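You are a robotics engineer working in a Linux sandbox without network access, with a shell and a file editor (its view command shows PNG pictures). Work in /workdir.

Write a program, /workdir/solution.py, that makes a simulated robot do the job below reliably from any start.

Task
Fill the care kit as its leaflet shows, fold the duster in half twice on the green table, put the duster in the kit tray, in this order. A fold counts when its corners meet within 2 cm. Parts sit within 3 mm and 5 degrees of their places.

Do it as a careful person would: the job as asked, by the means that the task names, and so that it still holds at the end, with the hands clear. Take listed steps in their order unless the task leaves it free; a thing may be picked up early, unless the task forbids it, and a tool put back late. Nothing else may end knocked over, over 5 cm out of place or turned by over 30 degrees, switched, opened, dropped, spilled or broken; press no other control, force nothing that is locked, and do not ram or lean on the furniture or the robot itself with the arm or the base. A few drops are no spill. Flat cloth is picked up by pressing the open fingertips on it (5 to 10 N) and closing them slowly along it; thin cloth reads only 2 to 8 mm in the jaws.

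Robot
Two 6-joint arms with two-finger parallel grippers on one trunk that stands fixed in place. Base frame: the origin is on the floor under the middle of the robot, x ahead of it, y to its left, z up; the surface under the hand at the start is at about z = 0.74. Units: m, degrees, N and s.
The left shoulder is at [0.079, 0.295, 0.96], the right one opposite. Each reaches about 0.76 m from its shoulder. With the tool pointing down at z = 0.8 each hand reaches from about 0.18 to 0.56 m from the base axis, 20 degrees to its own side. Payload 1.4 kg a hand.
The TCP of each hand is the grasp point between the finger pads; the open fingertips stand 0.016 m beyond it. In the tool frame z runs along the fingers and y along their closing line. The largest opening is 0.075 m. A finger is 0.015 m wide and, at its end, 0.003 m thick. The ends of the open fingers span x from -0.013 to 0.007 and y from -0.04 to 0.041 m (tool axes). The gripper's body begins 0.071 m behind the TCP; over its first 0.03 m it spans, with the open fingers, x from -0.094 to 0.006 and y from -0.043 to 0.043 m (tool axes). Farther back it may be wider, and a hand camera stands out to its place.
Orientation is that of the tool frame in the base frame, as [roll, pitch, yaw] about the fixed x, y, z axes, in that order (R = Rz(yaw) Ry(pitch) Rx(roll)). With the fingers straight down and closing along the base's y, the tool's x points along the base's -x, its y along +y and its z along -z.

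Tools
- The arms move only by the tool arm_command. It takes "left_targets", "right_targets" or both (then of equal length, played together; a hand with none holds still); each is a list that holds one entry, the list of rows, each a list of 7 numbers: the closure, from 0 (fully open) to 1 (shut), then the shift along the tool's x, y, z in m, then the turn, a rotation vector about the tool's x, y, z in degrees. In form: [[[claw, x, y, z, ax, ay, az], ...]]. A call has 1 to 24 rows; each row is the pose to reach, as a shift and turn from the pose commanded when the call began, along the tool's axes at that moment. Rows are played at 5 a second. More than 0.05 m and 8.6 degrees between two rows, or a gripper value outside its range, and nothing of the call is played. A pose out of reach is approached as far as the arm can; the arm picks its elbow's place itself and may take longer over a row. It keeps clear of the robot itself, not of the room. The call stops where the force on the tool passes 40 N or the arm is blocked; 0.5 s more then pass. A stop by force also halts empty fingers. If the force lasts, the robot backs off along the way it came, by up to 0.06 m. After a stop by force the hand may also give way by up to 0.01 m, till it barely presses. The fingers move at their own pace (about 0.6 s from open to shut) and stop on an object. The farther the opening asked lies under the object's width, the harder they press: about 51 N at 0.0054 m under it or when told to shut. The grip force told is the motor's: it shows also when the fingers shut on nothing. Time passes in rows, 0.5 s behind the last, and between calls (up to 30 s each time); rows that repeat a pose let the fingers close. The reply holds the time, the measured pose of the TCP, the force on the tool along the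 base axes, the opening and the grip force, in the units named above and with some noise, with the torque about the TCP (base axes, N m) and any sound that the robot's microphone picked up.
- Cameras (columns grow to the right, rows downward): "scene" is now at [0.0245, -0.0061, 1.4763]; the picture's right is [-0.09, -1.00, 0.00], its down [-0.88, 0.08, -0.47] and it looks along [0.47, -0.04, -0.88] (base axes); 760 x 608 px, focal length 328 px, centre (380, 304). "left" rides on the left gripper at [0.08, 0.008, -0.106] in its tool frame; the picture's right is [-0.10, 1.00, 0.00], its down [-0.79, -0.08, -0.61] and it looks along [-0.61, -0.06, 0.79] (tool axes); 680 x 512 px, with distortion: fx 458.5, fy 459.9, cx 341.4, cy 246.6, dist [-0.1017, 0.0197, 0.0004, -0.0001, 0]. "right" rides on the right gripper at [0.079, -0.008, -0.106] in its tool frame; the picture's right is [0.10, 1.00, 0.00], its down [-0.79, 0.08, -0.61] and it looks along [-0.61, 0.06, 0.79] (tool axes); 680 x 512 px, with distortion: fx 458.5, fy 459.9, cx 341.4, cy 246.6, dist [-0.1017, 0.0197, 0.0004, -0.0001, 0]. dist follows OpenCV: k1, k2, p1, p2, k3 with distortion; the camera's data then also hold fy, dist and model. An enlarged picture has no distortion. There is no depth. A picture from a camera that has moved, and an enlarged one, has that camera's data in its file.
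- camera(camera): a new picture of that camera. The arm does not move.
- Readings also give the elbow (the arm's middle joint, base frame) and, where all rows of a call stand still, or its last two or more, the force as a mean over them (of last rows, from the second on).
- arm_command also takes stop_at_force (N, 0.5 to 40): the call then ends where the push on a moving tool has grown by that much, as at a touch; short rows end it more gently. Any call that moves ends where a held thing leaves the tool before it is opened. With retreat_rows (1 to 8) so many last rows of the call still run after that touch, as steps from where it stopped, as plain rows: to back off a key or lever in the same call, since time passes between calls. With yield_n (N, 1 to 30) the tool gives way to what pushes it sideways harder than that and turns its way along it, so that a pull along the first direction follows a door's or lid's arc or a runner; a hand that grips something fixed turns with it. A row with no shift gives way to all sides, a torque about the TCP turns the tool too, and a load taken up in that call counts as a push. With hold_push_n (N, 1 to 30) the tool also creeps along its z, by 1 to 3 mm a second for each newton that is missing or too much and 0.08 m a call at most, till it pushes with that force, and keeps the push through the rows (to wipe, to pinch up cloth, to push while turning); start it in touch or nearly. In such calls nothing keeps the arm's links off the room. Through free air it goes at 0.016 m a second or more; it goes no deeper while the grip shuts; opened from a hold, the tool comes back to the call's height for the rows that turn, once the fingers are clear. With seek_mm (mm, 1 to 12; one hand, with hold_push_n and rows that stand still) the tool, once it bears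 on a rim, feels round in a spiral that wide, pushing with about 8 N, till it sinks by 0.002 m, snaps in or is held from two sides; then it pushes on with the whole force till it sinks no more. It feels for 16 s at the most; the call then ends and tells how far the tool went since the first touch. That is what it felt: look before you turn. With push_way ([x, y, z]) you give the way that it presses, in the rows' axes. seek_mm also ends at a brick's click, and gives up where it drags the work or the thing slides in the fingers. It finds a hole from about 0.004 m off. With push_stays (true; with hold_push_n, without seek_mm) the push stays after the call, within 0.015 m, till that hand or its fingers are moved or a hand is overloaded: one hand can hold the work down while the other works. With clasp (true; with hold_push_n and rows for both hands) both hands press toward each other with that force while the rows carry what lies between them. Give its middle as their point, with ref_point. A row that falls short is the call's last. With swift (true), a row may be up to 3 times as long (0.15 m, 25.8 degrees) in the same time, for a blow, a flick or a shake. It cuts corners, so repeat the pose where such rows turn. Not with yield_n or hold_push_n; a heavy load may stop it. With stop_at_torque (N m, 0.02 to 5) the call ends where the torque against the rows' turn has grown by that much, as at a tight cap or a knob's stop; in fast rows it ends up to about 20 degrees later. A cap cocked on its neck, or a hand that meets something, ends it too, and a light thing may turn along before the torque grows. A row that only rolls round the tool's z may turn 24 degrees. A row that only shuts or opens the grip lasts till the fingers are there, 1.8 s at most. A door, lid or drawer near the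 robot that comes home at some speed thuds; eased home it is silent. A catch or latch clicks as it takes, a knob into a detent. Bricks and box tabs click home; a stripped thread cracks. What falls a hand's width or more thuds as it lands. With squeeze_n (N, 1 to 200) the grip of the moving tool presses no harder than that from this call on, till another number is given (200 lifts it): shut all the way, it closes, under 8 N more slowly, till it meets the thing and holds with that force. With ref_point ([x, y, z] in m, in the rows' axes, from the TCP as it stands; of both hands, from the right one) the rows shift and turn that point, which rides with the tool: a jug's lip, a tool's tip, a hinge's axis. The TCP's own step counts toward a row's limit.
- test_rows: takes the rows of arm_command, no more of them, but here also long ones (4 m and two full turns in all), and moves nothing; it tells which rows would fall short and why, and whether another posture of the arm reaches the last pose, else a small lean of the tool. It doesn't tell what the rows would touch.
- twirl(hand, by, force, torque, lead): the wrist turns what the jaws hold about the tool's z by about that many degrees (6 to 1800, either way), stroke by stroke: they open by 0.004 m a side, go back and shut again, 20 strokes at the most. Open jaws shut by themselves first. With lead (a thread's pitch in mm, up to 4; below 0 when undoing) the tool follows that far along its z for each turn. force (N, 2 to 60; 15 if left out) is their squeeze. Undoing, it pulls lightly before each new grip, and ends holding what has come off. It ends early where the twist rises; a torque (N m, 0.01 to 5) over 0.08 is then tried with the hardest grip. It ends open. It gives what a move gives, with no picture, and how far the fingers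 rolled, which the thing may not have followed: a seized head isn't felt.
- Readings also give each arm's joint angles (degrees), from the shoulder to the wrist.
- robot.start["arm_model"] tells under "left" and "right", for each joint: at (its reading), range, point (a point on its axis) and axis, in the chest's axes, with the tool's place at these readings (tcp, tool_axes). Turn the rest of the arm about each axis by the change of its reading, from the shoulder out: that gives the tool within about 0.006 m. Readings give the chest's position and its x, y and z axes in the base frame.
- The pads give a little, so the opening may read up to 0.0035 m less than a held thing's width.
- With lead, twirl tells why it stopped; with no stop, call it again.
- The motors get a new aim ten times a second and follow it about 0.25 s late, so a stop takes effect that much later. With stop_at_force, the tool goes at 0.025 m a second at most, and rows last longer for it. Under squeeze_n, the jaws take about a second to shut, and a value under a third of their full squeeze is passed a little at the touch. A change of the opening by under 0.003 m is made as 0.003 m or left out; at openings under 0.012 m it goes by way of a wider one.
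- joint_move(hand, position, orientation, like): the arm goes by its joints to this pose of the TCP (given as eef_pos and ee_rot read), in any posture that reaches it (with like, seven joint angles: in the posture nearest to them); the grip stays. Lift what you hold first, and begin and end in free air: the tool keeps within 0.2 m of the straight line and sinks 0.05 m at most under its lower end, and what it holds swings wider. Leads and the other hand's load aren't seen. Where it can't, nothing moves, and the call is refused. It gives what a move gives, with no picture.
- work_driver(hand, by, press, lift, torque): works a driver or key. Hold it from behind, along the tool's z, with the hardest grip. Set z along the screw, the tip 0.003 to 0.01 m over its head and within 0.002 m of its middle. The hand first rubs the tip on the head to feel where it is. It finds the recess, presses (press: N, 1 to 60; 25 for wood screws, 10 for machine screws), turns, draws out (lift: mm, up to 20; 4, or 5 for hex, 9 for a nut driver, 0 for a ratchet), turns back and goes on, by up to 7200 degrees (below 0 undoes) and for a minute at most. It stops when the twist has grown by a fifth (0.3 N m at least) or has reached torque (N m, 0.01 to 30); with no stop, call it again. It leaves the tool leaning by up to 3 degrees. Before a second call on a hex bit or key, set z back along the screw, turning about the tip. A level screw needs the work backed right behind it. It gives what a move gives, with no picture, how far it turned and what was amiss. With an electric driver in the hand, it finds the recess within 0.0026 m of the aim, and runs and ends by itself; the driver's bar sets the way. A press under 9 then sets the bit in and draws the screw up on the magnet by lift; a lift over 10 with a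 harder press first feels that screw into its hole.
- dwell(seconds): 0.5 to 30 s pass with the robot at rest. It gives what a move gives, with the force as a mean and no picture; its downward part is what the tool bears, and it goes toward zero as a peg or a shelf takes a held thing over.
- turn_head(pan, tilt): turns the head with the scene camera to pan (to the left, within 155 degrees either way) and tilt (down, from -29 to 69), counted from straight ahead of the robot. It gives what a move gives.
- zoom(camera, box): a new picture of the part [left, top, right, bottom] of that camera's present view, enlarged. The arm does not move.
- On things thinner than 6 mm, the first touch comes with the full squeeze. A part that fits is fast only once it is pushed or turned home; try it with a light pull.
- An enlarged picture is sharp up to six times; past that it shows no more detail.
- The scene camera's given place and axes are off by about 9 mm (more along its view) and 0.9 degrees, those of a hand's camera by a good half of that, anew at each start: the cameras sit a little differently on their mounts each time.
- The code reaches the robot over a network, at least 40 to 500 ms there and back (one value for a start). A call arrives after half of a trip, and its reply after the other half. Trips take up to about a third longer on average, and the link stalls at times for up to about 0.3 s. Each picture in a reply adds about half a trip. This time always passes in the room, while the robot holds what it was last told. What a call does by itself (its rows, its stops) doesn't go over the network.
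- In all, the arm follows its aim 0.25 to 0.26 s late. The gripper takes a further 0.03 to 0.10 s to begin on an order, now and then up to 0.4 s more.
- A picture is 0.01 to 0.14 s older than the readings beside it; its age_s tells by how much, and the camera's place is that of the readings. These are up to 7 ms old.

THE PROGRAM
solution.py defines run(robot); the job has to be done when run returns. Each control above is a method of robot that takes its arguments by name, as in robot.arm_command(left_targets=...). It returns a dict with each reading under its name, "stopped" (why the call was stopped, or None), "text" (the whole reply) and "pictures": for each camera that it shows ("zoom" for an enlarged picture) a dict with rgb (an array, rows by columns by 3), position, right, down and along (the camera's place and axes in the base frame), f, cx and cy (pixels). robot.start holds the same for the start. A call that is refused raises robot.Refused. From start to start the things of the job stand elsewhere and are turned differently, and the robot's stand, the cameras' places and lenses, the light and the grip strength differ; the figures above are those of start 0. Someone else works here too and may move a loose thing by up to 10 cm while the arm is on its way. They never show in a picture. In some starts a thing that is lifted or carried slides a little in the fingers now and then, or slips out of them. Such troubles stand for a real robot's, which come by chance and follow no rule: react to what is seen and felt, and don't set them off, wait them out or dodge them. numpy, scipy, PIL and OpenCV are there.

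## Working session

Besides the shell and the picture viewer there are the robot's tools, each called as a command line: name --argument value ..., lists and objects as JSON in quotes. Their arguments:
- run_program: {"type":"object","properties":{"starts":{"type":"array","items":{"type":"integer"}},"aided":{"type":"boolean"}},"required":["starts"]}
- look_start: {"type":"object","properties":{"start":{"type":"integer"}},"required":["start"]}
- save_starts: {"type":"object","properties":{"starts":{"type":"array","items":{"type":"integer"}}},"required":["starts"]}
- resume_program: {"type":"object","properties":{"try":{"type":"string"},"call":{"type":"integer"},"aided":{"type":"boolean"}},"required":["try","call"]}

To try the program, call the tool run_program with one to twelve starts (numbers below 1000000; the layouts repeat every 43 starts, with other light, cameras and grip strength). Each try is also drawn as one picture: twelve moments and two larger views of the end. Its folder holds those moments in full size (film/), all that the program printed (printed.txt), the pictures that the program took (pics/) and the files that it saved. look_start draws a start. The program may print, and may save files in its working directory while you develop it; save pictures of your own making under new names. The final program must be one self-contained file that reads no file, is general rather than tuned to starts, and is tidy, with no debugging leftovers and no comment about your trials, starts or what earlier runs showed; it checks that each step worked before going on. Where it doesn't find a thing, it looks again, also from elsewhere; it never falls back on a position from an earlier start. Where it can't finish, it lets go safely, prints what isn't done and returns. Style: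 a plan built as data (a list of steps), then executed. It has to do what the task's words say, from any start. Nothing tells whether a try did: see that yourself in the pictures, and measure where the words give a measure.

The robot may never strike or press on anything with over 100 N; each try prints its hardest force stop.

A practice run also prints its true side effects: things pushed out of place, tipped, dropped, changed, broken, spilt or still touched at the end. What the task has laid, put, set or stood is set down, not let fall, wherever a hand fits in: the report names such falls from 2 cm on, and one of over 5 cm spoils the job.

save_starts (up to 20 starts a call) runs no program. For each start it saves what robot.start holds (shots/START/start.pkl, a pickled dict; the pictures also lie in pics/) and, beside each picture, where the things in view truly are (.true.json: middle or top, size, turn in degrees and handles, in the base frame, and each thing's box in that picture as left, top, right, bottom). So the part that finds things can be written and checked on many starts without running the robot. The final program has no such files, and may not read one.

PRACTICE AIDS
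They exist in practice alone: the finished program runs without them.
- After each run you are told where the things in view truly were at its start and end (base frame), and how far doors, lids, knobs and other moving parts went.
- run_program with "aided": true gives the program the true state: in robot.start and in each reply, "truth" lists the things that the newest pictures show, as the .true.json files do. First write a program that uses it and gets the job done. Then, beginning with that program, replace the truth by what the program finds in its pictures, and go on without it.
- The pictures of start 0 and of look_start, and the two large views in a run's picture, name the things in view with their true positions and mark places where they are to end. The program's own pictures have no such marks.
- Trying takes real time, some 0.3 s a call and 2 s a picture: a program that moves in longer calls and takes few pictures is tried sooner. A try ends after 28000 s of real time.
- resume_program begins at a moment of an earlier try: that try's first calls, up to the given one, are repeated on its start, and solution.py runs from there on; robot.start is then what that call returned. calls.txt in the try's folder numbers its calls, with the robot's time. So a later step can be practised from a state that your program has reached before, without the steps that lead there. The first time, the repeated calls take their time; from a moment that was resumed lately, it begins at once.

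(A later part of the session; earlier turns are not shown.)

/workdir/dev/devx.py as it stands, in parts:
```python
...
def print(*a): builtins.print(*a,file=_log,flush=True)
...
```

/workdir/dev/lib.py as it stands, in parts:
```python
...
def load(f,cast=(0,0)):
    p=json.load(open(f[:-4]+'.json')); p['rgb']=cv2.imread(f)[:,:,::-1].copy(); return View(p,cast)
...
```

View /workdir/pics/m.png

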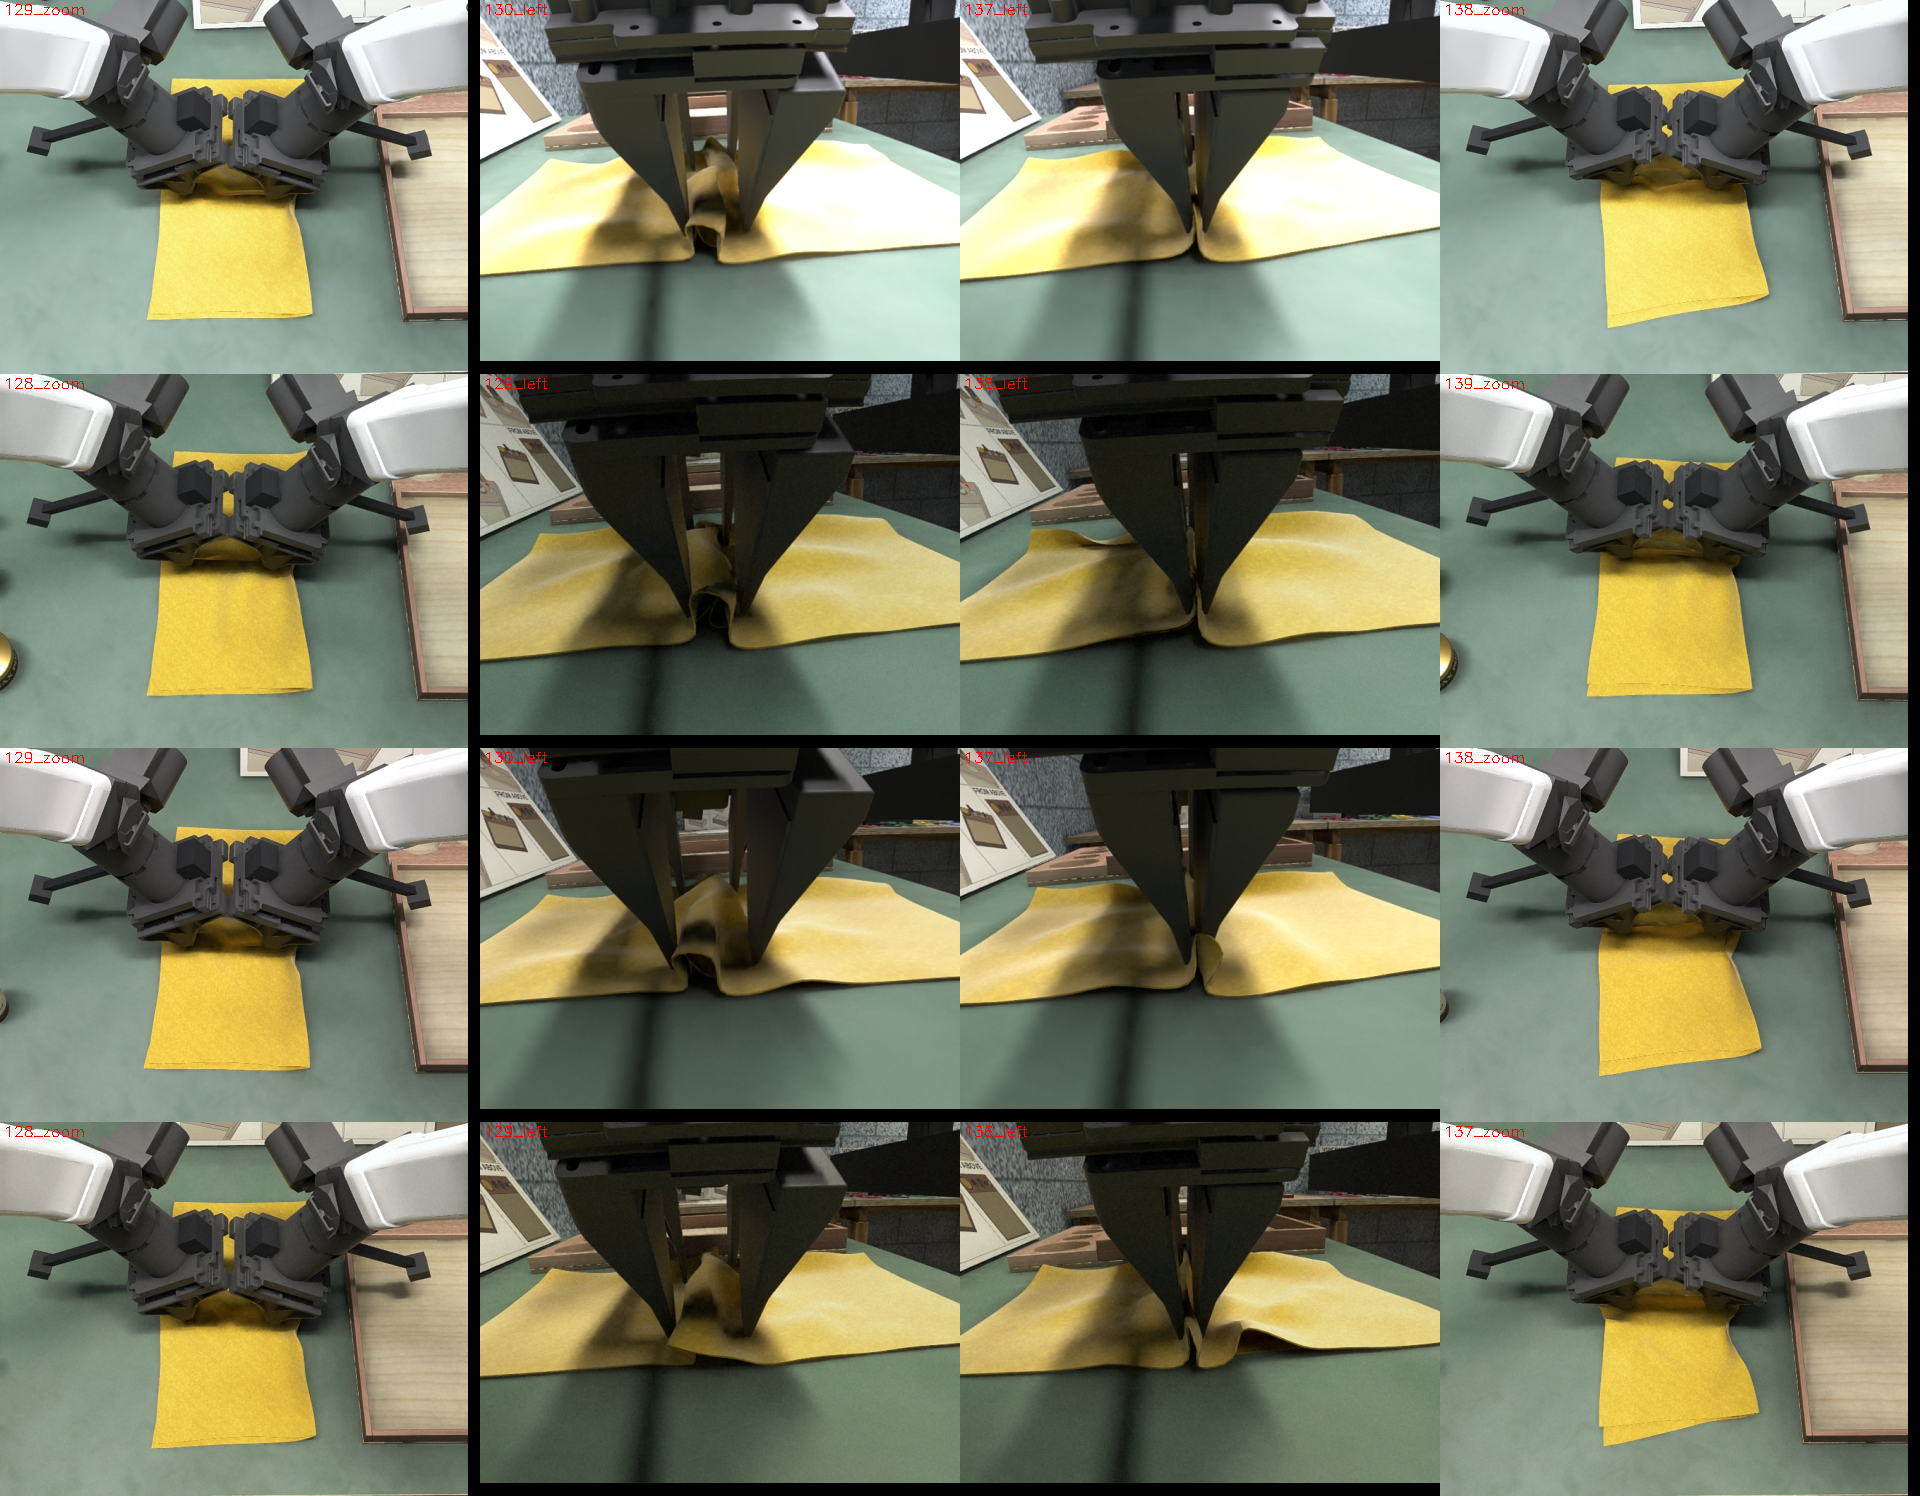

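```bash
cd /workdir && python3 - <<'E'
import cv2,numpy as np,glob
ims=[]
for s in (0,8,28,26,20):
    L=sorted(glob.glob(f'runs/025_start{s}/pics/*_left.png'))[-2:]
    col=[]
    for f in L:
        im=cv2.imread(f)[230:410,230:430].astype(np.float32); im=255*(im/np.percentile(im,99))**.6
        col.append(cv2.resize(np.clip(im,0,255).astype(np.uint8),None,fx=1.95,fy=1.95,interpolation=cv2.INTER_CUBIC))
    ims.append(np.vstack(col))
cv2.imwrite('pics/m.png',np.hstack(ims))
E
```

```text
(no output)
```

View /workdir/pics/m.png

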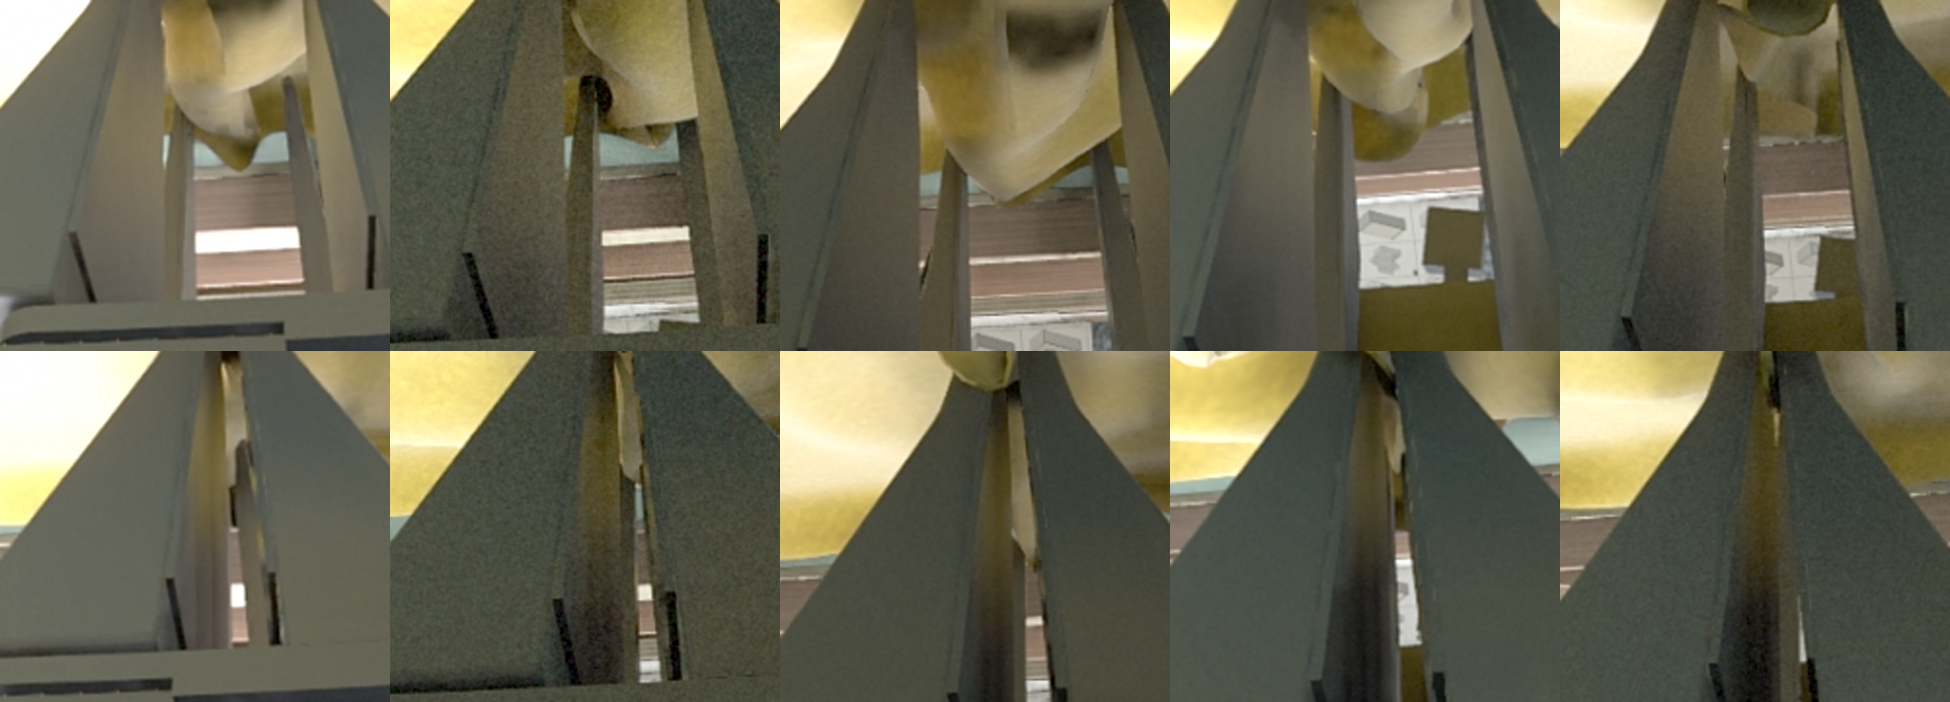

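```bash
cd /workdir && python3 - <<'E'
import cv2,numpy as np,glob
ims=[]
for s in (0,8,28,26,20):
    L=sorted(glob.glob(f'runs/025_start{s}/pics/*_left.png'))[-2:]
    col=[]
    for f in L:
        im=cv2.imread(f)[::-1,::-1][240:400,250:400].astype(np.float32); im=255*(im/np.percentile(im,99))**.55
        col.append(cv2.resize(np.clip(im,0,255).astype(np.uint8),None,fx=2.5,fy=2.5,interpolation=cv2.INTER_CUBIC))
    ims.append(np.vstack(col))
cv2.imwrite('pics/m.png',np.hstack(ims))
E
```

```text
(no output)
```

View /workdir/pics/m.png

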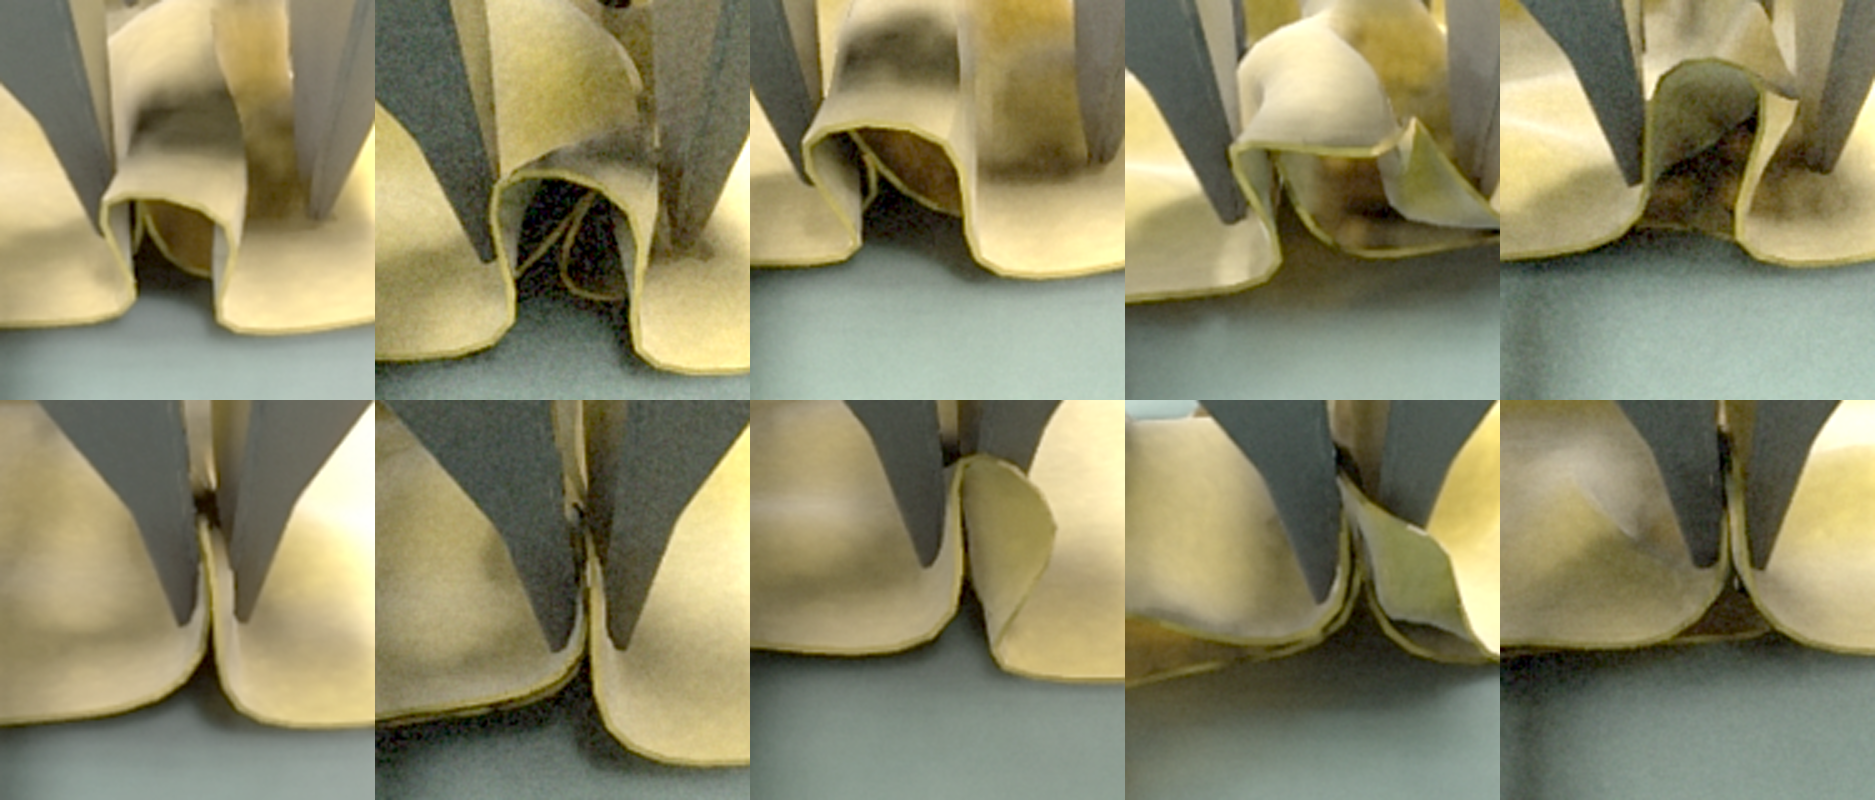

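```bash
cd /workdir; python3 - <<'E'
import pickle,numpy as np
s=pickle.load(open('shots/0/start.pkl','rb'))
for j in s['arm_model']['right']['joints'] if isinstance(s['arm_model']['right'],dict) and 'joints' in s['arm_model']['right'] else [s['arm_model']['right']]: print(j)
E
grep -B22 -m1 "joint 6 at its end" runs/025_start0/replies.txt | grep "right_\(eef\|ee_rot\|joint\)\|#\|joint 6"; grep -B22 "joint 6 at its end" runs/025_start0/replies.txt | grep "right_\(eef\|ee_rot\|joint\)\|#\|joint 6" | tail -8
```

```text
{'at': [45.02, 18.9, 0.0, 87.67, 73.07, 90.16, 44.78], 'range': [[-148.0, 173.0], [-88.0, 118.0], [0.0, 0.0], [2.0, 175.0], [-88.0, 88.0], [2.0, 178.0], [-118.0, 118.0]], 'point': [[0.06, -0.3, -0.0409], [0.0741, -0.2858, 0.0], [0.0741, -0.2858, 0.0], [0.1345, -0.2254, 0.2498], [0.3126, -0.0471, 0.2374], [0.3409, -0.0189, 0.1637], [0.3132, -0.0467, 0.1281]], 'axis': [[0.0, 0.0, 1.0], [-0.7074, 0.7068, 0.0], [0.0, 0.0, 0.0], [-0.7074, 0.7068, 0.0], [-0.7074, 0.7068, 0.0], [-0.7068, -0.7074, -0.0062], [0.0064, 0.0025, -1.0]], 'slides': [False, False, False, False, False, False, False], 'tcp': [0.27, -0.0466, -0.0032], 'tool_axes': [[-1.0, -0.0042, -0.0064], [-0.0042, 1.0, 0.0024], [0.0064, 0.0025, -1.0]]}
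#125 arm_command {'left_targets': 7, 'right_targets': 7}
right_eef_pos: [0.2944, -0.3403, 0.787]
right_ee_rot: [-144.7, 23.2, -76.6]
right_joint angles: [-27.6, 1.1, 0.0, 165.3, -3.2, 51.6, -117.6]
right hand out of reach, approached as far as the arm can: row 3 (row 3: joint 6 at its end (1 is at the shoulder); short by 0.004 m and 0.0 degrees)
right_ee_rot: [-144.7, 23.2, -76.6]
right_joint angles: [-27.6, 1.1, 0.0, 165.3, -3.2, 51.6, -117.6]
right hand out of reach, approached as far as the arm can: row 3 (row 3: joint 6 at its end (1 is at the shoulder); short by 0.004 m and 0.0 degrees)
#126 arm_command {'left_targets': 3, 'right_targets': 3}
right_eef_pos: [0.2941, -0.3412, 0.7874]
right_ee_rot: [-144.8, 23.2, -76.7]
right_joint angles: [-27.9, 0.9, 0.0, 165.1, -2.5, 51.6, -117.9]
right hand out of reach, approached as far as the arm can: row 1 (row 1: joint 6 at its end (1 is at the shoulder); short by 0.028 m and 0.0 degrees)
```

```bash
cd /workdir && ls && wc -l src/*.py dev/xd.py dev/devx.py
```

```text
__pycache__
dev
lg.sh
mk.sh
pics
runs
shots
solution.py
src
start0
summ.py
    9 src/a_head.py
  116 src/b_geom.py
  121 src/c_view.py
  152 src/d_things.py
  262 src/e_arm.py
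   87 src/g_cell.py
  212 dev/xd.py
   38 dev/devx.py
  997 total
```

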